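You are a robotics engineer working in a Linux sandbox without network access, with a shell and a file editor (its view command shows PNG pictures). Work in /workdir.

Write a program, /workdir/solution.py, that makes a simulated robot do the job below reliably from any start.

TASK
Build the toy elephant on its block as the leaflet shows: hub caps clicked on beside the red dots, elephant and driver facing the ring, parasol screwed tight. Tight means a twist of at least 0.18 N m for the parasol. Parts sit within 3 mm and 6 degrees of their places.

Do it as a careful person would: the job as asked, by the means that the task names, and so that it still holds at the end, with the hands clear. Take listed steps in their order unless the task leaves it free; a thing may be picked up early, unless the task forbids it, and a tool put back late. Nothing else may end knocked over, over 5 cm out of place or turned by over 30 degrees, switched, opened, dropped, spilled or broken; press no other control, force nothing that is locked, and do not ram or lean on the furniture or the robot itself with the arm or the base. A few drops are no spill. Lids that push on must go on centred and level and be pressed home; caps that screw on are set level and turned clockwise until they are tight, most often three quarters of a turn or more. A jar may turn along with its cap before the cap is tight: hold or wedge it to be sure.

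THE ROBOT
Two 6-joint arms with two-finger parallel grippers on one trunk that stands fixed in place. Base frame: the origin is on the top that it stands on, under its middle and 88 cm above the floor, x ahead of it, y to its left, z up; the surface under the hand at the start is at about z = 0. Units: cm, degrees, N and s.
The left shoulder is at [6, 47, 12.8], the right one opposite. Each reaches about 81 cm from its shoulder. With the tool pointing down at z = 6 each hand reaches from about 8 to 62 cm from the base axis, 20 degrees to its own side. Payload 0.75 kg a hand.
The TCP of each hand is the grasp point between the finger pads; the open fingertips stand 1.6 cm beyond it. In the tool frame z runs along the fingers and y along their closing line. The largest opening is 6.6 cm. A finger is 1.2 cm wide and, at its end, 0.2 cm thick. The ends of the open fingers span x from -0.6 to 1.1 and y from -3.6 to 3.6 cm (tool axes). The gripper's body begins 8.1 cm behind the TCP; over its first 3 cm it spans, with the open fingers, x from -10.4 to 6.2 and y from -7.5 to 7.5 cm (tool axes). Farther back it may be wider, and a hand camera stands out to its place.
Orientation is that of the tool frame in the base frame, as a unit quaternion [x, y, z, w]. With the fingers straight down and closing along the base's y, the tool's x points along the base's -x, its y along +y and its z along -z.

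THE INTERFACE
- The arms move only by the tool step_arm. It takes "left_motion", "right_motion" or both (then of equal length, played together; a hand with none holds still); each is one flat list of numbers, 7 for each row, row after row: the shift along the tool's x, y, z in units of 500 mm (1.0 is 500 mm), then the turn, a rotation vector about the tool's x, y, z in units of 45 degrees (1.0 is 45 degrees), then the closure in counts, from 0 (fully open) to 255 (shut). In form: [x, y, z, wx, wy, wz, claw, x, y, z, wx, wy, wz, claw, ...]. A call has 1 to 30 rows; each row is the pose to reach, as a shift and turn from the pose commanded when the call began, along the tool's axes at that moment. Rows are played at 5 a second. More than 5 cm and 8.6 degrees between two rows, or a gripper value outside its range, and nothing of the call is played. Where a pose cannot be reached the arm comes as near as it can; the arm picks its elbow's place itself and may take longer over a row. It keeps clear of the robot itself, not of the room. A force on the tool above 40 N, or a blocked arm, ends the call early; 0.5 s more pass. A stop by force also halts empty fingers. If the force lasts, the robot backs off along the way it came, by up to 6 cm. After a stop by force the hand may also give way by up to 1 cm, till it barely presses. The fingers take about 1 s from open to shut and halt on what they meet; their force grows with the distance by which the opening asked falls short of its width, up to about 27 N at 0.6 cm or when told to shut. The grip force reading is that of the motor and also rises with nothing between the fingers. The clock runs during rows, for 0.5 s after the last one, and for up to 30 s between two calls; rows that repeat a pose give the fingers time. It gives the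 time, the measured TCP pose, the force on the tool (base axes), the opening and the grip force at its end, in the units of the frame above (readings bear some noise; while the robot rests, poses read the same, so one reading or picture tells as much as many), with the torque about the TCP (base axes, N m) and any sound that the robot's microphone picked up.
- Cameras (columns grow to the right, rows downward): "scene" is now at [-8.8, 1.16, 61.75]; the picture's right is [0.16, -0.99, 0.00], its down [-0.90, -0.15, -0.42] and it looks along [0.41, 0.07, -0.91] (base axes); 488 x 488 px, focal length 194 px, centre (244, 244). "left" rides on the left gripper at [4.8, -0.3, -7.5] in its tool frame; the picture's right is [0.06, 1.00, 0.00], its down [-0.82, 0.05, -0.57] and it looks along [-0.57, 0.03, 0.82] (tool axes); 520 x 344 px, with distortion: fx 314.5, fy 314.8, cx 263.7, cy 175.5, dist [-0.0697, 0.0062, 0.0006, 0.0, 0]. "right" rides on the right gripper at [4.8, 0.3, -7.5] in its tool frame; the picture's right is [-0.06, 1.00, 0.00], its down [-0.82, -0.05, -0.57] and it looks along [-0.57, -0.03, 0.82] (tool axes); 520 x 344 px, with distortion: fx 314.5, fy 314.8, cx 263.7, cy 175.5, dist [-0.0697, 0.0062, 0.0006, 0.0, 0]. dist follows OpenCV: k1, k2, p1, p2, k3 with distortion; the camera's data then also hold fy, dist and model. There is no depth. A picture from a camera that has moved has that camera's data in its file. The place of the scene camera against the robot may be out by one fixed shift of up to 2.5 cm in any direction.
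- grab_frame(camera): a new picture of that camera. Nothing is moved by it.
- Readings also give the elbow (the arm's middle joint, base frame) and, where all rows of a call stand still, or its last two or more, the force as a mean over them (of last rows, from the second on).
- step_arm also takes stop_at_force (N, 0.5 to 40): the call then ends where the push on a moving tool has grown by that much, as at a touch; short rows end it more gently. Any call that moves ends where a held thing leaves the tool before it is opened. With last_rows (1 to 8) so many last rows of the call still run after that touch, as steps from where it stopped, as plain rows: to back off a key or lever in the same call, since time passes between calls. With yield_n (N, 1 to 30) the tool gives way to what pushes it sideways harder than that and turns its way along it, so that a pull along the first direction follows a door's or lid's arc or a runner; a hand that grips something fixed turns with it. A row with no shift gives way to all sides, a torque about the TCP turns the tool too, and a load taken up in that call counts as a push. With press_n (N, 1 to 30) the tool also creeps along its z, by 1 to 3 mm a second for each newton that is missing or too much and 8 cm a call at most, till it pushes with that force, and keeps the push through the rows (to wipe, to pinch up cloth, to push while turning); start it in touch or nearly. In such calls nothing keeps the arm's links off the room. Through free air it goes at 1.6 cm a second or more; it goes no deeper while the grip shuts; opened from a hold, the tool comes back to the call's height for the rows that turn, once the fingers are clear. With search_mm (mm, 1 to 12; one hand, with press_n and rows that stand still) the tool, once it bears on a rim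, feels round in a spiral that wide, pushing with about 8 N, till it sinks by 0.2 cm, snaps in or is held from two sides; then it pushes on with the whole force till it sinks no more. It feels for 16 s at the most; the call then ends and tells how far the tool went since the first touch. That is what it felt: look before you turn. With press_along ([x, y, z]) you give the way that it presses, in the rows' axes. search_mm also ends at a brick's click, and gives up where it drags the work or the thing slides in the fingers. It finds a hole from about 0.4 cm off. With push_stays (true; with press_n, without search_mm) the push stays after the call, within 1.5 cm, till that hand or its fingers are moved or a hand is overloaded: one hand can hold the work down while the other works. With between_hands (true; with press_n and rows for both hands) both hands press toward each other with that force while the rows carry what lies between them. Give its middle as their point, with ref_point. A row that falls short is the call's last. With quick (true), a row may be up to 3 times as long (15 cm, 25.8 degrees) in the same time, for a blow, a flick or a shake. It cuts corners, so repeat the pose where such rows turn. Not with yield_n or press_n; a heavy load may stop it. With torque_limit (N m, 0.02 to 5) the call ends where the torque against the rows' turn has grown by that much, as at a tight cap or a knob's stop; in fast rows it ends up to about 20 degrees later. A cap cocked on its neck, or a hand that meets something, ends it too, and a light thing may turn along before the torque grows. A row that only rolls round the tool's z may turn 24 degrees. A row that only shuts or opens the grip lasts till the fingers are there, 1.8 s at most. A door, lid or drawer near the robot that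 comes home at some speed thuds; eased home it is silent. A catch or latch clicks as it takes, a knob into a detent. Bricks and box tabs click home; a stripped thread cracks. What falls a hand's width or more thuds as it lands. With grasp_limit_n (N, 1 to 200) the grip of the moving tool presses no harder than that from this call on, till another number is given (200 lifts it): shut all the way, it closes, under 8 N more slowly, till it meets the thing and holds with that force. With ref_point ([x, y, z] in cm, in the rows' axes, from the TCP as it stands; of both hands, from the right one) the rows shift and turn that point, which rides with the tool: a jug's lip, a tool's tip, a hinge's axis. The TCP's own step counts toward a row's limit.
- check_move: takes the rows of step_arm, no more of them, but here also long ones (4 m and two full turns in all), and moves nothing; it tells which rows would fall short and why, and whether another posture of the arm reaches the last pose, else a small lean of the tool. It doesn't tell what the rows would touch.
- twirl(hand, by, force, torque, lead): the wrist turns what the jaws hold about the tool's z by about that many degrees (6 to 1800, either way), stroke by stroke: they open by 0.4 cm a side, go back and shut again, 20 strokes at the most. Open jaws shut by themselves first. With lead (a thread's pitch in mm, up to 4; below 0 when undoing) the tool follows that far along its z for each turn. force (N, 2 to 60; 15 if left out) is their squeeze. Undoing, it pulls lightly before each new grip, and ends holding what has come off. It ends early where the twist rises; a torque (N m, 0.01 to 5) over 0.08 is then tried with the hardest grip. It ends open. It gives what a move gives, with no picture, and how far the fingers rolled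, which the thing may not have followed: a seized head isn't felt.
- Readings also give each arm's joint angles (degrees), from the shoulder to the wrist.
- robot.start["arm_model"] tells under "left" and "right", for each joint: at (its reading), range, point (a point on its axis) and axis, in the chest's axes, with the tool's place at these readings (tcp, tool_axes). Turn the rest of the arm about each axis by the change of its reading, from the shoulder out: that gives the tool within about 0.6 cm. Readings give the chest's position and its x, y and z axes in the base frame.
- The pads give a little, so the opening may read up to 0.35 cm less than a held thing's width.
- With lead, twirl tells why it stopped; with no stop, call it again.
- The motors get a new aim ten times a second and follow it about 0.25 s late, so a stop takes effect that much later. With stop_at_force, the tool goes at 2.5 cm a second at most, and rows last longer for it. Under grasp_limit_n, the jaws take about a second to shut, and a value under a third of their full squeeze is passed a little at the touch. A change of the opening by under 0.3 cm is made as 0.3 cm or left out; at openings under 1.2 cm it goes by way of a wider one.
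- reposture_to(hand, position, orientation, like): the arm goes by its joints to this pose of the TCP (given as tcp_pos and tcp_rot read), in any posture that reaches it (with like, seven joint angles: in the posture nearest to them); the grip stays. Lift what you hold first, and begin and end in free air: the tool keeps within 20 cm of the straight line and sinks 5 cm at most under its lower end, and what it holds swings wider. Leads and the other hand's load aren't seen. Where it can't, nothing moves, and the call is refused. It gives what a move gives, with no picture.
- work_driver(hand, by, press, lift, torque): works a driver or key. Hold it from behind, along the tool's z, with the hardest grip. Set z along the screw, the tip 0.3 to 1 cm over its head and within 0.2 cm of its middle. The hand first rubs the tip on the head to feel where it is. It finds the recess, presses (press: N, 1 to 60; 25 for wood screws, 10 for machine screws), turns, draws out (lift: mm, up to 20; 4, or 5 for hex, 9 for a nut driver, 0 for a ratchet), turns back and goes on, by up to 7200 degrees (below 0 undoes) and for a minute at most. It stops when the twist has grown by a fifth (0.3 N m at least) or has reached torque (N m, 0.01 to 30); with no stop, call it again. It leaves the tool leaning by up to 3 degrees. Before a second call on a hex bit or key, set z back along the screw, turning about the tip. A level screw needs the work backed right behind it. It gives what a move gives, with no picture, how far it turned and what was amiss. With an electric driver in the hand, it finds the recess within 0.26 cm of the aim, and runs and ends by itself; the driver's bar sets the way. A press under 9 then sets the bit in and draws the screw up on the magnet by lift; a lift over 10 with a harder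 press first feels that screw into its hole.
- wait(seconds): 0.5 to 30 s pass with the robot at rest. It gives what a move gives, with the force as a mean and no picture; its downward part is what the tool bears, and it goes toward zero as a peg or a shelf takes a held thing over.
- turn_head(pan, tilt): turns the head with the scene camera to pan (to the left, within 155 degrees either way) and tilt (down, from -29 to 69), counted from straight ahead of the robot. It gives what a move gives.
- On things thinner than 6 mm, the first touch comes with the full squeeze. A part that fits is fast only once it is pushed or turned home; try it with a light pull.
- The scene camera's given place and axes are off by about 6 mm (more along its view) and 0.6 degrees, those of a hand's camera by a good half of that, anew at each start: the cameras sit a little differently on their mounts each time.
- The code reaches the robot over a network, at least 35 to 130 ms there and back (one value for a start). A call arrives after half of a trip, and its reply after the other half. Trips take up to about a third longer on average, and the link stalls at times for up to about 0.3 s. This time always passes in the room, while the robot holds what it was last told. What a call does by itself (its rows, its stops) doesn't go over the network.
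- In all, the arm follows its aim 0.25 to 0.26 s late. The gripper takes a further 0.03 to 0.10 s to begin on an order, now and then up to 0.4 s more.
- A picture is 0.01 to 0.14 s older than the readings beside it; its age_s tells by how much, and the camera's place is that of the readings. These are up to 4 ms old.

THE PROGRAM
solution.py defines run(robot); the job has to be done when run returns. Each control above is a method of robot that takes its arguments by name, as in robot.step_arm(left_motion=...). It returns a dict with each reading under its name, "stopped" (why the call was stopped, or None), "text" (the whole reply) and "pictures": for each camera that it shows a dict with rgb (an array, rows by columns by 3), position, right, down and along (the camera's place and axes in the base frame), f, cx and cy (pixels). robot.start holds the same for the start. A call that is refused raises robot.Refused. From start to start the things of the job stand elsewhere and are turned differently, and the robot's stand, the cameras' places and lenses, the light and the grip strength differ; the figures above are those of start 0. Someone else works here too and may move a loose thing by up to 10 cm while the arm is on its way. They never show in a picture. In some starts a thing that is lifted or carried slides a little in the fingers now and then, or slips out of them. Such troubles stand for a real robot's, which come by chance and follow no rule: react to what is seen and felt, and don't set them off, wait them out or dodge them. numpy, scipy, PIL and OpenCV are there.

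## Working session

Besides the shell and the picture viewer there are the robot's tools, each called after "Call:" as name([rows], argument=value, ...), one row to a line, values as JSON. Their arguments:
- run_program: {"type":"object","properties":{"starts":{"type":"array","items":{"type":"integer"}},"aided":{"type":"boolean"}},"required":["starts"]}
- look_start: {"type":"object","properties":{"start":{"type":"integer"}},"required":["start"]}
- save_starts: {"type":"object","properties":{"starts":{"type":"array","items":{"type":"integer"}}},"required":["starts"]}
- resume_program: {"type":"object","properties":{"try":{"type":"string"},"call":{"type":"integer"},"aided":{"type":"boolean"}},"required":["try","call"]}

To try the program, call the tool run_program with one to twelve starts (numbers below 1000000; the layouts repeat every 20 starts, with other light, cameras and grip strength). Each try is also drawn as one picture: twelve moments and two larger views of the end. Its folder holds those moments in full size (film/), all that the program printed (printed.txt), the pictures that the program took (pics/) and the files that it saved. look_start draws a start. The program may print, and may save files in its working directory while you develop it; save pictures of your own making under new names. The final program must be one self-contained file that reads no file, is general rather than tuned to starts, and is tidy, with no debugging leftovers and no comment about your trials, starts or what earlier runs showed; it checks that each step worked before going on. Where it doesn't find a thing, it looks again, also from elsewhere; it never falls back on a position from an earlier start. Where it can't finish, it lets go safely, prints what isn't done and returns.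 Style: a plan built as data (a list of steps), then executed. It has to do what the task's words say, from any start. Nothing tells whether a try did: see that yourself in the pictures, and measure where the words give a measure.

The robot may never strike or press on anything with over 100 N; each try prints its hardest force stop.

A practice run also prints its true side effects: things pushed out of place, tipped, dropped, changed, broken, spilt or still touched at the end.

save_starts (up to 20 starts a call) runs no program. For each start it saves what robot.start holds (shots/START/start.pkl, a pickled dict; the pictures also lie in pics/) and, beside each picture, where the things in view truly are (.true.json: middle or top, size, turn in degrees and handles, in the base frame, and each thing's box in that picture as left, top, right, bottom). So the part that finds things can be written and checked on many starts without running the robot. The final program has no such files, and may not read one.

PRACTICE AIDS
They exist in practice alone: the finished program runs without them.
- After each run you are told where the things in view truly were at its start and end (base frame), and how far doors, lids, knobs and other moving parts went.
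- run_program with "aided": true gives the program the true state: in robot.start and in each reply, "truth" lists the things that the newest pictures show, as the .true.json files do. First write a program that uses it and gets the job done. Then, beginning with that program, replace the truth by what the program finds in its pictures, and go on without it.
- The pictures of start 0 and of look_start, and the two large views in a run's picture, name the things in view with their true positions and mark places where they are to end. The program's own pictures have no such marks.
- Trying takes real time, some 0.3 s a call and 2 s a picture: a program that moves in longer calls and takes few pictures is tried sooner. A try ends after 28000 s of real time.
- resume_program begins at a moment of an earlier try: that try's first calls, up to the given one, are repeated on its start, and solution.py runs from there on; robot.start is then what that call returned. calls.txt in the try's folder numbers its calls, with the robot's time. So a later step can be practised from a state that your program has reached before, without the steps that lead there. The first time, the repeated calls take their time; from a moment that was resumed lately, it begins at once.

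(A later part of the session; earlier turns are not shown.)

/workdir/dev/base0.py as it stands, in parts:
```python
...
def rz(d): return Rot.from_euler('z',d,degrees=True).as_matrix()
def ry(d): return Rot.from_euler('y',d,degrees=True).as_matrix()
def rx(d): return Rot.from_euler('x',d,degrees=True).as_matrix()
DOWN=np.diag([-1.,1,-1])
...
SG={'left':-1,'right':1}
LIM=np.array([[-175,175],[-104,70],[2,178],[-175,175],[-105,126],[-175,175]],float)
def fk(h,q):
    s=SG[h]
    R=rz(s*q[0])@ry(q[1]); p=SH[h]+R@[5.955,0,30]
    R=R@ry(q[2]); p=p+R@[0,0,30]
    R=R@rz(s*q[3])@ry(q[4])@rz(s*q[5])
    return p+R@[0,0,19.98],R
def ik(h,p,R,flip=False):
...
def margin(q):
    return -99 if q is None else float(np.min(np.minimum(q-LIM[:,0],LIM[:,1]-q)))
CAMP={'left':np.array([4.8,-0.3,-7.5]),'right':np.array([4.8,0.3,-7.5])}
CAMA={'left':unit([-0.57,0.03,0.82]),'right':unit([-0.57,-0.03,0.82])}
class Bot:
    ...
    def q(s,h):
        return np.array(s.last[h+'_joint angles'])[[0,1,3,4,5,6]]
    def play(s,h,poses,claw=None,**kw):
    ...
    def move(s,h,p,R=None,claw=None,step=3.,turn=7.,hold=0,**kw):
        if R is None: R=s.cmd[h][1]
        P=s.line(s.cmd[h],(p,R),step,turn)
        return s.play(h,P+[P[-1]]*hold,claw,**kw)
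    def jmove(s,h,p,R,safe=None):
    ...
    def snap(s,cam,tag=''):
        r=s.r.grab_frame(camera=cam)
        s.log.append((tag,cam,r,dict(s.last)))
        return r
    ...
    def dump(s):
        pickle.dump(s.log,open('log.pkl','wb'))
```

Call:
run_program(starts=[1,21,41])

```text
start 1: the program ran to its end; ended at 219 s after 210 calls; force stops 0; side effects: none; picture: runs/005_start1/film.png
truly, at the start (base frame, cm): wheeled axle middle [23.8, 14.8, 3.0], turned 121.0 degrees; spoked wheel middle [11.0, -14.7, 3.0], turned -12.0 degrees; wheeled axle middle [29.6, 18.4, 3.0], turned 121.0 degrees; spoked wheel middle [17.7, -16.1, 3.0], turned -12.0 degrees; brass elephant middle [36.1, 36.0, 5.0], turned 103.0 degrees; red saddle middle [21.3, 33.7, 1.7], turned -173.0 degrees; round seat middle [12.2, 30.2, 1.0], turned 162.0 degrees; elephant driver middle [22.7, -8.4, 2.0], turned -107.0 degrees; red hub cap middle [9.8, -20.8, 3.0], turned -11.0 degrees; red hub cap middle [16.4, -22.2, 3.0], turned -11.0 degrees; parasol middle [32.0, -18.6, 4.4], turned -104.0 degrees; axle rest middle [26.6, 16.8, 1.6], turned -59.0 degrees; parasol block middle [32.0, -18.6, 1.0], turned -104.0 degrees
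truly, at the end (base frame, cm): wheeled axle middle [23.8, 14.8, 3.0], turned 121.0 degrees; spoked wheel middle [11.0, -14.7, 3.0], turned -12.0 degrees; wheeled axle middle [29.6, 18.4, 3.0], turned 121.0 degrees; spoked wheel middle [17.7, -16.1, 3.0], turned -12.0 degrees; brass elephant middle [36.1, 36.0, 5.0], turned 103.0 degrees; red saddle middle [21.3, 33.7, 1.7], turned -173.0 degrees; round seat middle [12.2, 30.2, 1.0], turned 162.0 degrees; elephant driver middle [22.7, -8.4, 2.0], turned -107.0 degrees; red hub cap middle [9.8, -20.8, 3.0], turned -11.0 degrees; red hub cap middle [16.4, -22.2, 3.0], turned -11.0 degrees; parasol middle [32.0, -18.6, 4.4], turned -104.0 degrees; parasol block middle [32.0, -18.6, 1.0], turned -104.0 degrees; axle rest middle [26.6, 16.8, 1.6], turned -59.0 degrees; wheel rack middle [13.9, -18.4, 1.2], turned -102.0 degrees; toy cart middle [21.8, 3.0, 4.7], turned -90.0 degrees; toy elephant leaflet middle [49.9, -1.9, 13.3], turned -90.0 degrees
[ 60. -20.  90.   0. 100.   0.] [ 19.5  -23.62  33.61] right hand would fall short: row 11, 12, 13, 14, 15, 16, 17, 18, 19, 20, 21, 22, 23, 24, 25, 26, 27, 28, 29, 30 (row 11: the arm would meet the robot's body; short by 1.0 cm and 2.0 degrees; no clear 
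[60. 20. 90.  0. 60.  0.] [29.76 -5.85  9.02] right hand would fall short: row 11, 12, 13, 14, 15, 16, 17, 18, 19, 20, 21, 22, 23, 24, 25, 26, 27, 28, 29, 30 (row 11: the arm would meet the robot's body; short by 1.1 cm and 1.0 degrees; no clear 
[60. 40. 60.  0. 60.  0.] [36.11  5.15  7.97] right hand would fall short: row 11, 12, 13, 14, 15, 16, 17, 18, 19, 20, 21, 22, 23, 24, 25, 26, 27, 28, 29, 30 (row 11: the arm would meet the robot's body; short by 1.2 cm and 1.0 degrees; no clear 
[ 60.   0. 120.   0.  40.   0.] [ 25.38 -13.42   9.02] right hand would fall short: row 11, 12, 13, 14, 15, 16, 17, 18, 19, 20, 21, 22, 23, 24, 25, 26, 27, 28, 29, 30 (row 11: the arm would meet the robot's body; short by 0.9 cm and 1.0 degrees; no clear 
[ 60. -30. 140.   0.  70.   0.] [ 15.17 -31.11  11.52] right hand would fall short: row 11, 12, 13, 14, 15, 16, 17, 18, 19, 20, 21, 22, 23, 24, 25, 26, 27, 28, 29, 30 (row 11: the arm would meet the robot's body; short by 0.5 cm and 2.0 degrees; no clear 
[60. 55. 60.  0. 20.  0.] [40.65 13.02 -1.68] right hand would fall short: row 11, 12, 13, 14, 15, 16, 17, 18, 19, 20, 21, 22, 23, 24, 25, 26, 27, 28, 29, 30 (row 11: the arm would meet the robot's body; short by 1.3 cm and 1.0 degrees; no clear 
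[ 60. -50. 120.   0.  90.   0.] [ 13.94 -33.26  28.13] right hand would fall short: row 11, 12, 13, 14, 15, 16, 17, 18, 19, 20, 21, 22, 23, 24, 25, 26, 27, 28, 29, 30 (row 11: the arm would meet the robot's body; short by 0.9 cm and 3.0 degrees; no clear 
[-30. -20.  90.   0. 100.   0.] [ 29.38 -60.5   33.61] right hand would fall short: row 14, 15, 16, 17, 18, 19, 20, 21, 22, 23, 24, 25, 26, 27, 28, 29, 30 (row 14: the arm would meet the robot's body; short by 0.4 cm and 1.0 degrees; no clear posture reac
[-30.  20.  90.   0.  60.   0.] [ 47.15 -70.76   9.02] right hand would fall short: row 14, 15, 16, 17, 18, 19, 20, 21, 22, 23, 24, 25, 26, 27, 28, 29, 30 (row 14: the arm would meet the robot's body; short by 0.6 cm and 1.0 degrees; no clear posture reac
pitch 0 every row is in reach
pitch 90 every row is in reach
pitch 170 every row is in reach
155.2370901107788

start 21: the program ran to its end; ended at 207 s after 210 calls; force stops 0; side effects: none; picture: runs/005_start21/film.png
truly, at the start (base frame, cm): wheeled axle middle [23.8, 14.8, 3.0], turned 121.0 degrees; spoked wheel middle [11.0, -14.7, 3.0], turned -12.0 degrees; wheeled axle middle [29.6, 18.4, 3.0], turned 121.0 degrees; spoked wheel middle [17.7, -16.1, 3.0], turned -12.0 degrees; brass elephant middle [36.1, 36.0, 5.0], turned 103.0 degrees; red saddle middle [21.3, 33.7, 1.7], turned -173.0 degrees; round seat middle [12.2, 30.2, 1.0], turned 162.0 degrees; elephant driver middle [22.7, -8.4, 2.0], turned -107.0 degrees; red hub cap middle [9.8, -20.8, 3.0], turned -11.0 degrees; red hub cap middle [16.4, -22.2, 3.0], turned -11.0 degrees; parasol middle [32.0, -18.6, 4.4], turned -104.0 degrees; axle rest middle [26.6, 16.8, 1.6], turned -59.0 degrees; toy cart middle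 [21.8, 3.0, 4.7], turned -90.0 degrees; parasol block middle [32.0, -18.6, 1.0], turned -104.0 degrees; toy elephant leaflet middle [49.9, -1.9, 13.3], turned -90.0 degrees
truly, at the end (base frame, cm): wheeled axle middle [23.8, 14.8, 3.0], turned 121.0 degrees; spoked wheel middle [11.0, -14.7, 3.0], turned -12.0 degrees; wheeled axle middle [29.6, 18.4, 3.0], turned 121.0 degrees; spoked wheel middle [17.7, -16.1, 3.0], turned -12.0 degrees; brass elephant middle [36.1, 36.0, 5.0], turned 103.0 degrees; red saddle middle [21.3, 33.7, 1.7], turned -173.0 degrees; round seat middle [12.2, 30.2, 1.0], turned 162.0 degrees; elephant driver middle [22.7, -8.4, 2.0], turned -107.0 degrees; red hub cap middle [9.8, -20.8, 3.0], turned -11.0 degrees; red hub cap middle [16.4, -22.2, 3.0], turned -11.0 degrees; parasol middle [32.0, -18.6, 4.4], turned -104.0 degrees; parasol block middle [32.0, -18.6, 1.0], turned -104.0 degrees; axle rest middle [26.6, 16.8, 1.6], turned -59.0 degrees; wheel rack middle [13.9, -18.4, 1.2], turned -102.0 degrees; toy cart middle [21.8, 3.0, 4.7], turned -90.0 degrees; toy elephant leaflet middle [49.9, -1.9, 13.3], turned -90.0 degrees
[ 60. -20.  90.   0. 100.   0.] [ 19.5  -23.62  33.61] right hand would fall short: row 11, 12, 13, 14, 15, 16, 17, 18, 19, 20, 21, 22, 23, 24, 25, 26, 27, 28, 29, 30 (row 11: the arm would meet the robot's body; short by 1.0 cm and 2.0 degrees; no clear 
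[60. 20. 90.  0. 60.  0.] [29.76 -5.85  9.02] right hand would fall short: row 11, 12, 13, 14, 15, 16, 17, 18, 19, 20, 21, 22, 23, 24, 25, 26, 27, 28, 29, 30 (row 11: the arm would meet the robot's body; short by 1.1 cm and 1.0 degrees; no clear 
[60. 40. 60.  0. 60.  0.] [36.11  5.15  7.97] right hand would fall short: row 11, 12, 13, 14, 15, 16, 17, 18, 19, 20, 21, 22, 23, 24, 25, 26, 27, 28, 29, 30 (row 11: the arm would meet the robot's body; short by 1.2 cm and 1.0 degrees; no clear 
[ 60.   0. 120.   0.  40.   0.] [ 25.38 -13.42   9.02] right hand would fall short: row 11, 12, 13, 14, 15, 16, 17, 18, 19, 20, 21, 22, 23, 24, 25, 26, 27, 28, 29, 30 (row 11: the arm would meet the robot's body; short by 0.9 cm and 1.0 degrees; no clear 
[ 60. -30. 140.   0.  70.   0.] [ 15.17 -31.11  11.52] right hand would fall short: row 11, 12, 13, 14, 15, 16, 17, 18, 19, 20, 21, 22, 23, 24, 25, 26, 27, 28, 29, 30 (row 11: the arm would meet the robot's body; short by 0.5 cm and 2.0 degrees; no clear 
[60. 55. 60.  0. 20.  0.] [40.65 13.02 -1.68] right hand would fall short: row 11, 12, 13, 14, 15, 16, 17, 18, 19, 20, 21, 22, 23, 24, 25, 26, 27, 28, 29, 30 (row 11: the arm would meet the robot's body; short by 1.2 cm and 1.0 degrees; no clear 
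[ 60. -50. 120.   0.  90.   0.] [ 13.94 -33.26  28.13] right hand would fall short: row 11, 12, 13, 14, 15, 16, 17, 18, 19, 20, 21, 22, 23, 24, 25, 26, 27, 28, 29, 30 (row 11: the arm would meet the robot's body; short by 0.7 cm and 3.0 degrees; no clear 
[-30. -20.  90.   0. 100.   0.] [ 29.38 -60.5   33.61] right hand would fall short: row 14, 15, 16, 17, 18, 19, 20, 21, 22, 23, 24, 25, 26, 27, 28, 29, 30 (row 14: the arm would meet the robot's body; short by 0.6 cm and 1.0 degrees; no clear posture reac
[-30.  20.  90.   0.  60.   0.] [ 47.15 -70.76   9.02] right hand would fall short: row 14, 15, 16, 17, 18, 19, 20, 21, 22, 23, 24, 25, 26, 27, 28, 29, 30 (row 14: the arm would meet the robot's body; short by 0.6 cm and 1.0 degrees; no clear posture reac
pitch 0 every row is in reach
pitch 90 every row is in reach
pitch 170 every row is in reach
149.4558892250061

start 41: the program ran to its end; ended at 223 s after 210 calls; force stops 0; side effects: none; picture: runs/005_start41/film.png
truly, at the start (base frame, cm): wheeled axle middle [23.8, 14.8, 3.0], turned 121.0 degrees; spoked wheel middle [11.0, -14.7, 3.0], turned -12.0 degrees; wheeled axle middle [29.6, 18.4, 3.0], turned 121.0 degrees; spoked wheel middle [17.7, -16.1, 3.0], turned -12.0 degrees; brass elephant middle [36.1, 36.0, 5.0], turned 103.0 degrees; red saddle middle [21.3, 33.7, 1.7], turned -173.0 degrees; round seat middle [12.2, 30.2, 1.0], turned 162.0 degrees; elephant driver middle [22.7, -8.4, 2.0], turned -107.0 degrees; red hub cap middle [9.8, -20.8, 3.0], turned -11.0 degrees; parasol middle [32.0, -18.6, 4.4], turned -104.0 degrees; axle rest middle [26.6, 16.8, 1.6], turned -59.0 degrees; toy cart middle [21.8, 3.0, 4.7], turned -90.0 degrees; parasol block middle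 [32.0, -18.6, 1.0], turned -104.0 degrees; toy elephant leaflet middle [49.9, -1.9, 13.3], turned -90.0 degrees
truly, at the end (base frame, cm): wheeled axle middle [23.8, 14.8, 3.0], turned 121.0 degrees; spoked wheel middle [11.0, -14.7, 3.0], turned -12.0 degrees; wheeled axle middle [29.6, 18.4, 3.0], turned 121.0 degrees; spoked wheel middle [17.7, -16.1, 3.0], turned -12.0 degrees; brass elephant middle [36.1, 36.0, 5.0], turned 103.0 degrees; red saddle middle [21.3, 33.7, 1.7], turned -173.0 degrees; round seat middle [12.2, 30.2, 1.0], turned 162.0 degrees; elephant driver middle [22.7, -8.4, 2.0], turned -107.0 degrees; red hub cap middle [9.8, -20.8, 3.0], turned -11.0 degrees; parasol middle [32.0, -18.6, 4.4], turned -104.0 degrees; parasol block middle [32.0, -18.6, 1.0], turned -104.0 degrees; axle rest middle [26.6, 16.8, 1.6], turned -59.0 degrees; wheel rack middle [13.9, -18.4, 1.2], turned -102.0 degrees; toy cart middle [21.8, 3.0, 4.7], turned -90.0 degrees; toy elephant leaflet middle [49.9, -1.9, 13.3], turned -90.0 degrees
[ 60. -20.  90.   0. 100.   0.] [ 19.5  -23.62  33.61] right hand would fall short: row 11, 12, 13, 14, 15, 16, 17, 18, 19, 20, 21, 22, 23, 24, 25, 26, 27, 28, 29, 30 (row 11: the arm would meet the robot's body; short by 1.1 cm and 2.0 degrees; no clear 
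[60. 20. 90.  0. 60.  0.] [29.76 -5.85  9.02] right hand would fall short: row 11, 12, 13, 14, 15, 16, 17, 18, 19, 20, 21, 22, 23, 24, 25, 26, 27, 28, 29, 30 (row 11: the arm would meet the robot's body; short by 1.2 cm and 1.0 degrees; no clear 
[60. 40. 60.  0. 60.  0.] [36.11  5.15  7.97] right hand would fall short: row 11, 12, 13, 14, 15, 16, 17, 18, 19, 20, 21, 22, 23, 24, 25, 26, 27, 28, 29, 30 (row 11: the arm would meet the robot's body; short by 1.1 cm and 1.0 degrees; no clear 
[ 60.   0. 120.   0.  40.   0.] [ 25.38 -13.42   9.02] right hand would fall short: row 11, 12, 13, 14, 15, 16, 17, 18, 19, 20, 21, 22, 23, 24, 25, 26, 27, 28, 29, 30 (row 11: the arm would meet the robot's body; short by 1.1 cm and 1.0 degrees; no clear 
[ 60. -30. 140.   0.  70.   0.] [ 15.17 -31.11  11.52] right hand would fall short: row 11, 12, 13, 14, 15, 16, 17, 18, 19, 20, 21, 22, 23, 24, 25, 26, 27, 28, 29, 30 (row 11: the arm would meet the robot's body; short by 0.6 cm and 2.0 degrees; no clear 
[60. 55. 60.  0. 20.  0.] [40.65 13.02 -1.68] right hand would fall short: row 11, 12, 13, 14, 15, 16, 17, 18, 19, 20, 21, 22, 23, 24, 25, 26, 27, 28, 29, 30 (row 11: the arm would meet the robot's body; short by 1.3 cm and 1.0 degrees; no clear 
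[ 60. -50. 120.   0.  90.   0.] [ 13.94 -33.26  28.13] right hand would fall short: row 11, 12, 13, 14, 15, 16, 17, 18, 19, 20, 21, 22, 23, 24, 25, 26, 27, 28, 29, 30 (row 11: the arm would meet the robot's body; short by 1.0 cm and 3.0 degrees; no clear 
[-30. -20.  90.   0. 100.   0.] [ 29.38 -60.5   33.61] right hand would fall short: row 14, 15, 16, 17, 18, 19, 20, 21, 22, 23, 24, 25, 26, 27, 28, 29, 30 (row 14: the arm would meet the robot's body; short by 0.5 cm and 1.0 degrees; no clear posture reac
[-30.  20.  90.   0.  60.   0.] [ 47.15 -70.76   9.02] right hand would fall short: row 14, 15, 16, 17, 18, 19, 20, 21, 22, 23, 24, 25, 26, 27, 28, 29, 30 (row 14: the arm would meet the robot's body; short by 0.7 cm and 1.0 degrees; no clear posture reac
pitch 0 every row is in reach
pitch 90 every row is in reach
pitch 170 every row is in reach
161.0054087638855
```

```bash
ls /workdir/runs
```

```text
002_start1
003_start1
004_start1
005_start1
005_start21
005_start41
```

```bash
cd /workdir; cat > dev/an1.py <<'EOF'
import sys; sys.path.insert(0,'dev')
from base0 import *
np.set_printoptions(precision=2,suppress=True,linewidth=200)
for run in sys.argv[1:]:
  rec=pickle.load(open(f'runs/{run}/rec.pkl','rb'))
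  for h in ('right','left'):
    R=[r for r in rec if r[0]==h]
    q0=ik(h,*R[0][2])
    print(run,h,q0)
    for j in range(6):
        rr=[r for r in R if isinstance(r[1],tuple) and r[1][0]==j]
        qc=np.array([ik(h,*r[2]) for r in rr])-q0
        qm=np.array([ik(h,np.array(r[3][h+'_tcp_pos']),Rot.from_quat(r[3][h+'_tcp_rot']).as_matrix()) for r in rr])-q0
        qr=np.array([np.array(r[3][h+'_joint angles'])[[0,1,3,4,5,6]] for r in rr])-q0
        if j in (0,3): print('cmd ',qc[:,j])
        print('j',j,(qm if j<3 else qr)[:,j])
    print([r[3][h+'_ft_force'] for r in R[1:12]])
    print(R[-2][3][h+'_tcp_pos'],R[-1][3][h+'_tcp_pos'],R[-1][3]['clock']-R[-2][3]['clock'],R[-2][3]['clock']-R[-3][3]['clock'])
EOF
python3 dev/an1.py 005_start1 005_start21
```

```text
005_start1 right [ 56.79   4.49 105.26  17.51  50.28 -42.07]
cmd  [ 0.2  0.4  0.6  0.8  1.   0.8  0.6  0.4  0.2  0.  -0.2 -0.4 -0.6 -0.4 -0.2  0. ]
j 0 [ 0.25  0.37  0.54  0.81  1.12  1.11  1.03  0.71  0.45  0.23 -0.02 -0.34 -0.47 -0.46 -0.22  0.02]
j 1 [0.33 0.39 0.54 0.84 1.01 0.98 1.01 1.02 1.02 1.   0.99 0.95 0.96 0.94 0.94 0.86]
j 2 [ 0.06  0.09  0.43  0.55  0.79  0.79  0.75  0.71  0.47  0.2   0.16 -0.37 -0.6  -0.55 -0.54 -0.23]
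cmd  [ 0.5  1.   1.5  2.   2.5  2.   1.5  1.   0.5  0.  -0.5 -1.  -1.5 -1.  -0.5  0. ]
j 3 [-0.81 -0.01  0.49  0.69  1.59  1.59  0.69  0.59 -0.41 -0.71 -0.81 -1.81 -2.01 -1.91 -1.61 -1.01]
j 4 [ 0.72  0.72  1.52  1.52  2.42  2.22  1.92  1.62  0.92  0.62 -0.28 -0.88 -1.28 -1.28 -0.38 -0.08]
j 5 [ 0.67  1.57  2.17  2.57  2.77  2.67  2.17  1.77  1.37  0.57  0.17 -0.13 -0.83 -0.83 -0.23 -0.03]
[[0.9, 0.6, 4.2], [2.3, 2.9, 4.9], [2.2, 2.0, 3.7], [3.5, 2.3, 4.4], [4.2, 3.2, 3.9], [0.7, 1.2, 3.3], [1.4, 3.0, 3.3], [-1.3, -1.4, 0.8], [-2.3, -2.2, 1.2], [-2.9, -2.8, 1.0], [-3.5, -4.2, 0.5]]
[26.07, -8.11, 13.41] [26.05, -8.12, 13.4] 3.5999999999999943 1.0
005_start1 left [ 53.13  10.74  97.09   0.    72.17 -36.87]
cmd  [ 0.2  0.4  0.6  0.8  1.   0.8  0.6  0.4  0.2  0.  -0.2 -0.4 -0.6 -0.4 -0.2  0. ]
j 0 [ 0.15  0.53  0.64  0.82  0.95  0.94  0.86  0.75  0.58  0.18  0.07 -0.1  -0.29 -0.27 -0.15  0.18]
j 1 [-0.    0.04  0.31  0.61  0.68  0.68  0.67  0.68  0.68  0.68  0.68  0.68  0.61  0.6   0.61  0.57]
j 2 [-0.04  0.23  0.38  0.3   0.7   0.82  0.81  0.62  0.54  0.43  0.   -0.08 -0.25 -0.24 -0.25 -0.24]
cmd  [ 0.5  1.   1.5  2.   2.5  2.   1.5  1.   0.5  0.  -0.5 -1.  -1.5 -1.  -0.5  0. ]
j 3 [-0.4 -0.   0.6  1.   1.6  1.4  0.8  0.4 -0.1 -0.6 -1.1 -1.5 -2.2 -2.  -1.4 -0.7]
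j 4 [ 0.13  0.43  1.33  1.63  2.23  2.03  1.53  1.43  0.73  0.13 -0.17 -0.47 -1.47 -1.37 -0.77 -0.17]
j 5 [ 0.47  1.17  1.37  1.87  2.37  2.37  2.07  1.47  1.07  0.47  0.07 -0.53 -0.93 -0.93 -0.63  0.17]
[[1.7, -1.1, 4.9], [3.2, -1.9, 5.4], [2.5, -3.1, 5.6], [0.0, 1.2, 1.8], [0.2, 0.2, 2.8], [-2.6, 3.8, -0.6], [-4.4, 5.5, -1.1], [-1.7, 1.3, 1.9], [-1.6, 0.5, 1.2], [-4.6, 5.0, -0.4], [-2.1, 1.6, 0.5]]
[30.11, 15.05, 11.64] [30.08, 15.07, 11.6] 3.5999999999999943 1.0
005_start21 right [ 56.79   4.49 105.26  17.51  50.28 -42.07]
cmd  [ 0.2  0.4  0.6  0.8  1.   0.8  0.6  0.4  0.2  0.  -0.2 -0.4 -0.6 -0.4 -0.2  0. ]
j 0 [ 0.19  0.32  0.56  0.53  0.87  0.88  0.62  0.64  0.31  0.1  -0.07 -0.22 -0.34 -0.34 -0.28 -0.11]
j 1 [0.18 0.25 0.54 0.86 0.92 0.94 0.93 0.93 0.98 0.92 0.93 0.93 0.91 0.9  0.87 0.87]
j 2 [ 0.01  0.17  0.24  0.44  0.72  0.78  0.79  0.73  0.28  0.33  0.3  -0.08 -0.29 -0.27 -0.3  -0.31]
cmd  [ 0.5  1.   1.5  2.   2.5  2.   1.5  1.   0.5  0.  -0.5 -1.  -1.5 -1.  -0.5  0. ]
j 3 [-0.81 -0.11  0.69  0.69  1.39  1.39  0.99  0.29 -0.41 -1.21 -1.01 -1.41 -2.11 -2.21 -1.71 -1.01]
j 4 [ 0.32  0.62  1.32  1.62  2.32  2.32  1.62  1.62  1.02  0.32 -0.58 -0.58 -1.38 -1.08 -0.78 -0.08]
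j 5 [ 0.57  1.07  1.77  1.87  2.77  2.07  2.07  1.47  1.37  0.47 -0.13 -0.83 -0.83 -0.83 -0.63  0.47]
[[2.4, 1.6, 4.7], [2.4, 1.7, 4.1], [-2.9, -3.8, 1.8], [-0.1, -0.6, 2.9], [0.2, -0.9, 2.4], [-2.4, -1.9, 2.3], [-2.2, -0.7, 1.8], [0.3, 1.5, 3.2], [-0.8, -0.1, 2.9], [-0.9, -0.1, 2.0], [-2.1, -2.4, 1.2]]
[26.07, -8.13, 13.42] [26.06, -8.12, 13.43] 3.5999999999999943 0.9000000000000057
005_start21 left [ 53.13  10.74  97.09   0.    72.17 -36.87]
cmd  [ 0.2  0.4  0.6  0.8  1.   0.8  0.6  0.4  0.2  0.  -0.2 -0.4 -0.6 -0.4 -0.2  0. ]
j 0 [ 0.05  0.2   0.4   0.79  0.98  0.97  0.82  0.61  0.3   0.15  0.18 -0.28 -0.42 -0.43 -0.39  0.02]
j 1 [-0.24  0.07  0.1   0.23  0.63  0.68  0.62  0.63  0.65  0.65  0.65  0.6   0.59  0.59  0.57  0.56]
j 2 [-0.05  0.09  0.3   0.56  0.75  0.79  0.81  0.63  0.54  0.44  0.13 -0.36 -0.36 -0.41 -0.39 -0.33]
cmd  [ 0.5  1.   1.5  2.   2.5  2.   1.5  1.   0.5  0.  -0.5 -1.  -1.5 -1.  -0.5  0. ]
j 3 [ 0.1  0.4  0.8  1.6  1.9  1.8  1.4  0.9  0.4 -0.1 -0.8 -1.3 -1.8 -1.3 -0.9 -0.3]
j 4 [ 0.23  0.63  1.33  1.63  2.33  2.33  2.23  1.53  0.73  0.73 -0.07 -0.17 -0.87 -0.97 -0.37  0.03]
j 5 [ 0.47  0.87  1.67  2.07  2.47  2.17  1.97  1.57  1.07  0.57  0.07 -0.43 -0.93 -0.93 -0.63  0.07]
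[[-0.7, 0.8, 4.0], [1.5, 0.1, 4.8], [0.0, 0.5, 5.6], [2.5, -3.1, 5.2], [3.5, -2.3, 4.5], [2.8, -3.2, 5.3], [-1.1, -0.1, 1.7], [-4.7, 5.7, -1.7], [-3.9, 3.2, -0.3], [-1.3, 1.6, 0.8], [0.6, -1.7, 2.3]]
[30.06, 14.99, 11.79] [30.03, 15.02, 11.78] 3.5999999999999943 0.9000000000000057
```

```bash
cd /workdir; cat > dev/an2.py <<'EOF'
import sys; sys.path.insert(0,'dev')
from base0 import *
np.set_printoptions(precision=2,suppress=True,linewidth=200)
def jac(h,q):
    p0,R0=fk(h,q); J=np.zeros((6,6))
    for j in range(6):
        d=q.copy(); d[j]+=1e-4; p,R=fk(h,d)
        J[:3,j]=(p-p0)/100/np.radians(1e-4); J[3:,j]=Rot.from_matrix(R@R0.T).as_rotvec()/np.radians(1e-4)
    return J
rec=pickle.load(open(f'runs/{sys.argv[1]}/rec.pkl','rb'))
h=sys.argv[2]
R=[r for r in rec if r[0]==h]
for r in R[:17]+R[17:49:2]+R[-20:]:
    qc=ik(h,*r[2]); qr=np.array(r[3][h+'_joint angles'])[[0,1,3,4,5,6]]
    tau=jac(h,qr).T@np.r_[r[3][h+'_ft_force'],r[3][h+'_torque']]
    print(r[1],'dq',qr-qc,'tau',tau,'dp',np.array(r[3][h+'_tcp_pos'])-r[2][0], fk(h,qr)[0]-r[3][h+'_tcp_pos'])
EOF
python3 dev/an2.py 005_start1 right
```

```text
start dq [ 0.01  0.11 -0.66 -0.91  0.52  0.47] tau [ 0.22 -2.14 -2.22  0.22 -0.35 -0.07] dp [0.28 0.   0.22] [-0.04  0.   -0.03]
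(0, 1) dq [ 0.01  0.11 -0.46 -0.91  0.32  0.47] tau [-0.18 -1.66 -1.6   0.09 -0.3  -0.02] dp [ 0.26 -0.01  0.09] [-0.03 -0.02  0.  ]
(0, 2) dq [ 0.01  0.21 -0.36 -0.91  0.22  0.47] tau [-0.24 -1.83 -2.51  0.16 -0.73 -0.02] dp [ 0.22 -0.08  0.  ] [ 0.    0.03 -0.03]
(0, 3) dq [-0.09  0.21 -0.26 -0.91  0.22  0.37] tau [-0.37 -1.31 -1.84  0.07 -0.5  -0.01] dp [ 0.24 -0.1  -0.06] [ 0.03 -0.02 -0.04]
(0, 4) dq [ 0.01  0.21 -0.16 -0.91  0.12  0.47] tau [-0.84 -1.56 -2.32  0.09 -0.71  0.05] dp [ 0.2  -0.09 -0.13] [ 0.   -0.02 -0.02]
(0, 5) dq [ 0.11  0.21 -0.06 -1.11  0.02  0.77] tau [-0.94 -1.36 -2.48  0.   -0.92  0.02] dp [ 0.14 -0.08 -0.17] [ 0.02 -0.03 -0.04]
(0, 4) dq [ 0.31  0.21 -0.06 -1.11  0.02  0.77] tau [ 0.05 -1.18 -1.31  0.18 -0.2  -0.01] dp [ 0.01 -0.03 -0.19] [ 0.02 -0.02 -0.02]
(0, 3) dq [ 0.41  0.21 -0.06 -1.11  0.02  0.67] tau [ 0.1  -1.17 -1.86  0.22 -0.56 -0.01] dp [-0.06 -0.02 -0.22] [0.02 0.   0.01]
(0, 2) dq [ 0.41  0.21  0.04 -1.01  0.02  0.47] tau [ 0.18 -0.48  0.14 -0.    0.18 -0.01] dp [-0.02 -0.04 -0.24] [-0.07 -0.   -0.03]
(0, 1) dq [ 0.21  0.21 -0.06 -1.01  0.42  0.47] tau [ 0.56 -0.3   0.72  0.04  0.8  -0.05] dp [-0.03 -0.16 -0.26] [ 0.02 -0.    0.01]
(0, 0) dq [ 0.21  0.21 -0.06 -1.01  0.32  0.47] tau [ 0.65 -0.14  1.1   0.03  1.04 -0.02] dp [-0.02 -0.15 -0.24] [0.03 0.01 0.  ]
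(0, -1) dq [ 0.21  0.21 -0.06 -0.91  0.32  0.17] tau [ 0.54 -0.18  1.46 -0.04  1.09 -0.03] dp [ 0.01 -0.13 -0.22] [-0.03  0.01 -0.01]
(0, -2) dq [ 0.11  0.21 -0.06 -0.81  0.22  0.07] tau [ 0.13 -0.94  0.   -0.04  0.58 -0.04] dp [ 0.07 -0.13 -0.23] [-0.01  0.01  0.02]
(0, -3) dq [ 0.11  0.21 -0.06 -0.71  0.22 -0.03] tau [ 0.81 -0.24  0.27  0.15  0.49 -0.08] dp [-0.01 -0.12 -0.23] [0.04 0.02 0.03]
(0, -2) dq [-0.09  0.21 -0.06 -0.71  0.22  0.07] tau [-0.26  0.05  1.29 -0.25  0.97 -0.02] dp [ 0.13 -0.18 -0.24] [0.04 0.01 0.04]
(0, -1) dq [ 0.01  0.31 -0.06 -0.81  0.12  0.37] tau [-0.55 -0.06  0.53 -0.18  0.19  0.02] dp [ 0.15 -0.14 -0.23] [-0.    0.01 -0.05]
(0, 0) dq [ 0.01  0.31 -0.06 -1.01  0.12  0.57] tau [-0.13  0.06  1.49 -0.13  0.76  0.03] dp [ 0.19 -0.13 -0.23] [ 0.   -0.03 -0.06]
(1, 1) dq [ 0.01  0.11 -0.06 -1.01  0.12  0.57] tau [-0.39 -0.89 -0.57 -0.03  0.04 -0.02] dp [ 0.16 -0.12 -0.09] [ 0.03 -0.04 -0.05]
(1, 3) dq [ 0.11 -0.09 -0.06 -0.91  0.12  0.57] tau [ 0.11 -1.43 -0.74  0.04  0.17 -0.05] dp [ 0.11 -0.11  0.05] [-0.02 -0.01 -0.03]
(1, 5) dq [ 0.11  0.01 -0.06 -0.91  0.02  0.67] tau [ 0.55 -0.26  1.76  0.03  1.17  0.03] dp [ 0.11 -0.1  -0.07] [0.01 0.01 0.02]
(1, 3) dq [ 0.11  0.41 -0.06 -0.91  0.12  0.57] tau [ 0.65 -0.58 -0.31  0.14  0.21 -0.05] dp [ 0.07 -0.11 -0.37] [ 0.03 -0.    0.01]
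(1, 1) dq [ 0.11  0.81 -0.06 -1.01  0.12  0.57] tau [-0.39  0.1  -1.16  0.09 -0.79  0.04] dp [ 0.1  -0.12 -0.69] [0.03 0.   0.02]
(1, -1) dq [ 0.11  1.21 -0.06 -0.91  0.12  0.37] tau [ 0.16  0.1  -1.87  0.17 -1.24 -0.05] dp [ 0.08 -0.13 -0.99] [0.03 0.03 0.02]
(1, -3) dq [ 0.11  1.61 -0.06 -0.91  0.22  0.27] tau [-0.09  0.76 -2.    0.08 -1.3  -0.05] dp [ 0.06 -0.11 -1.25] [ 0.03 -0.01 -0.04]
(1, -1) dq [ 0.11  1.11 -0.06 -0.91  0.12  0.27] tau [ 0.18  0.59 -0.57  0.04 -0.59 -0.03] dp [ 0.09 -0.11 -0.93] [0.02 0.01 0.04]
(2, 1) dq [ 0.11  0.91 -0.16 -0.81  0.12  0.27] tau [-0.06 -0.16 -1.16  0.13 -0.83 -0.  ] dp [ 0.12 -0.04 -0.66] [-0.01 -0.01 -0.01]
(2, 3) dq [ 0.11  0.91 -0.26 -0.91  0.32  0.27] tau [-0.28  0.45 -0.39  0.02 -0.59  0.04] dp [ 0.12 -0.09 -0.62] [-0.01  0.02 -0.01]
(2, 5) dq [ 0.11  0.91 -0.36 -0.91  0.22  0.37] tau [-0.45 -0.79 -3.24  0.2  -1.54  0.02] dp [ 0.16 -0.04 -0.58] [-0.    0.03  0.02]
(2, 3) dq [ 0.11  0.91  0.04 -0.91  0.22  0.37] tau [ 0.04  0.97  0.71  0.02 -0.08  0.04] dp [ 0.05 -0.21 -0.81] [-0.    0.03  0.01]
(2, 1) dq [ 0.11  0.91  0.24 -0.91  0.32  0.27] tau [ 0.1   1.79  3.66 -0.46  1.44 -0.05] dp [ 0.01 -0.28 -0.87] [-0.04 -0.   -0.07]
(2, -1) dq [ 0.11  0.81  0.34 -0.91  0.32  0.27] tau [ 0.2   2.01  3.46 -0.42  1.32 -0.05] dp [-0.05 -0.31 -0.93] [ 0.   -0.01  0.  ]
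(2, -3) dq [ 0.11  0.81  0.04 -0.91  0.62  0.17] tau [ 0.65  1.5   2.24 -0.16  0.95 -0.06] dp [-0.03 -0.28 -0.83] [-0.    0.02  0.05]
(2, -1) dq [ 0.11  0.81 -0.26 -0.81  0.32  0.07] tau [-0.52 -0.67 -3.06  0.06 -1.52 -0.02] dp [ 0.12 -0.03 -0.53] [-0.02 -0.02 -0.02]
(4, -2) dq [ 0.11  0.71 -0.06 -0.91 -0.28  0.47] tau [-0.36 -0.85 -1.74 -0.04 -0.86 -0.03] dp [ 0.2   0.01 -0.54] [-0.   -0.01 -0.  ]
(4, -1) dq [ 0.11  0.71 -0.06 -0.71  0.12  0.07] tau [ 0.26  0.94  1.82 -0.22  0.62 -0.04] dp [ 0.09 -0.05 -0.6 ] [-0.03 -0.02  0.02]
(4, 0) dq [ 0.11  0.71 -0.06 -0.91 -0.08  0.17] tau [ 0.18 -0.   -0.25  0.14 -0.37  0.02] dp [ 0.14 -0.06 -0.57] [0.01 0.   0.  ]
(5, 1) dq [ 0.11  0.71 -0.06 -0.91 -0.08  0.17] tau [-0.28  0.04 -0.36 -0.06 -0.37  0.01] dp [ 0.14 -0.07 -0.57] [0.01 0.01 0.  ]
(5, 2) dq [ 0.11  0.71 -0.06 -0.91 -0.08  0.57] tau [-0.8  -0.02 -0.24 -0.15 -0.26  0.05] dp [ 0.12 -0.06 -0.57] [0.03 0.   0.  ]
(5, 3) dq [ 0.21  0.71 -0.06 -0.91 -0.08  0.67] tau [-0.52 -0.03 -0.34 -0.08 -0.3   0.03] dp [ 0.11 -0.05 -0.57] [-0.03  0.03  0.  ]
(5, 4) dq [ 0.21  0.71 -0.06 -0.91 -0.08  0.57] tau [-0.21  0.63  0.93 -0.15  0.23  0.01] dp [ 0.1  -0.05 -0.57] [-0.02  0.03  0.  ]
(5, 5) dq [ 0.21  0.71 -0.06 -0.91 -0.08  0.27] tau [-0.07 -0.08 -0.5   0.02 -0.39  0.  ] dp [ 0.1  -0.05 -0.56] [-0.02  0.03 -0.01]
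(5, 4) dq [ 0.11  0.71 -0.06 -0.91  0.02  0.67] tau [-0.02  0.2  -0.29 -0.08 -0.46 -0.02] dp [ 0.1  -0.07 -0.59] [ 0.03 -0.01  0.01]
(5, 3) dq [ 0.11  0.71 -0.06 -0.91  0.02  0.67] tau [ 0.08 -0.18 -0.9   0.09 -0.47 -0.03] dp [ 0.09 -0.08 -0.59] [ 0.04 -0.    0.01]
(5, 2) dq [ 0.11  0.71 -0.06 -0.91  0.02  0.77] tau [-0.33  0.13 -0.51 -0.03 -0.41  0.04] dp [ 0.09 -0.09 -0.6 ] [0.04 0.01 0.02]
(5, 1) dq [ 0.11  0.71 -0.06 -0.91  0.02  0.87] tau [-0.47  0.36  0.48 -0.16  0.13  0.05] dp [ 0.09 -0.09 -0.6 ] [0.04 0.01 0.02]
(5, 0) dq [ 0.11  0.71 -0.06 -0.91  0.02  0.57] tau [ 0.14  0.04 -0.75  0.16 -0.46  0.04] dp [ 0.09 -0.09 -0.59] [0.04 0.01 0.01]
(5, -1) dq [ 0.11  0.71 -0.06 -0.91  0.02  0.67] tau [0.21 0.32 0.31 0.12 0.1  0.08] dp [ 0.09 -0.09 -0.6 ] [0.04 0.01 0.02]
(5, -2) dq [ 0.11  0.71 -0.06 -0.91  0.02  0.87] tau [0.02 0.03 0.15 0.08 0.08 0.06] dp [ 0.09 -0.09 -0.59] [0.04 0.01 0.01]
(5, -3) dq [ 0.11  0.71 -0.06 -0.91  0.02  0.67] tau [-0.12  0.32  0.4  -0.05  0.13  0.06] dp [ 0.09 -0.09 -0.59] [0.04 0.01 0.01]
(5, -2) dq [ 0.11  0.71 -0.06 -0.91  0.12  0.17] tau [ 0.16  0.74  1.62 -0.22  0.54 -0.03] dp [ 0.07 -0.11 -0.59] [0.04 0.   0.  ]
(5, -1) dq [ 0.11  0.71 -0.06 -0.91  0.12  0.27] tau [-0.12 -0.1   0.01  0.01  0.13  0.01] dp [ 0.07 -0.1  -0.59] [ 0.04 -0.01  0.  ]
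(5, 0) dq [ 0.11  0.71 -0.06 -0.91  0.12 -0.03] tau [-0.09 -0.48 -1.48  0.13 -0.69  0.03] dp [ 0.07 -0.11 -0.59] [0.04 0.   0.  ]
wait dq [ 0.11  0.71  0.04 -0.91  0.12  0.07] tau [-0.17 -0.28 -0.86 -0.02 -0.41 -0.03] dp [ 0.05 -0.12 -0.6 ] [ 0.03 -0.03 -0.05]
```

```bash
cd /workdir; sed -i 's/LIM=np.array(\[\[-175,175\]/LIM=np.array([[-77,77]/' dev/base0.py; cat dev/base0.py > solution.py; cat >> solution.py <<'EOF'

def run(robot):
    b=Bot(robot); rec=[]
    rng=np.random.default_rng(0)
    h='right'
    C=np.array([21.8,3,5.]) 
    def note(tag):
        rec.append((h,tag,b.cmd[h],b.last))
    p=np.array([26,-8,14.]); R=rz(90)@ry(-25)@DOWN
    b.jmove(h,p,R,18); note('start')
    for k in range(12):
        b.play(h,[(p,R)]*2); note('zero')
    for k in range(6):
        b.last=robot.wait(seconds=2); note('wait')
    for k in range(12):
        b.move(h,p+[0,-1,2.5],R,step=1); note('up'); b.move(h,p,R,step=1); note('down')
    for k in range(8):
        b.move(h,p+[0,-1,2.5],R,step=1); note('up'); b.move(h,p,R,step=0.25); note('slow')
    for h in ('right','left'):
        n=0
        while n<26:
            az=SG[h]*rng.uniform(20,170); tilt=rng.uniform(-40,35); D=rng.uniform(16,24); roll=rng.uniform(-25,25)
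            R=rz(az)@ry(-tilt)@rx(roll)@DOWN
            p=C-R@CAMA[h]*D-R@CAMP[h]
            if margin(ik(h,p,R))<4 or p[2]<10 or ik(h,p,R)[4]<15: continue
            b.jmove(h,p,R,14); note('view'); b.snap(h,'cart'); n+=1
        b.jmove(h,[30,-35*SG[h],25],DOWN,18)
    b.dump()
    pickle.dump(rec,open('rec.pkl','wb'))
EOF
```

```text
(no output)
```

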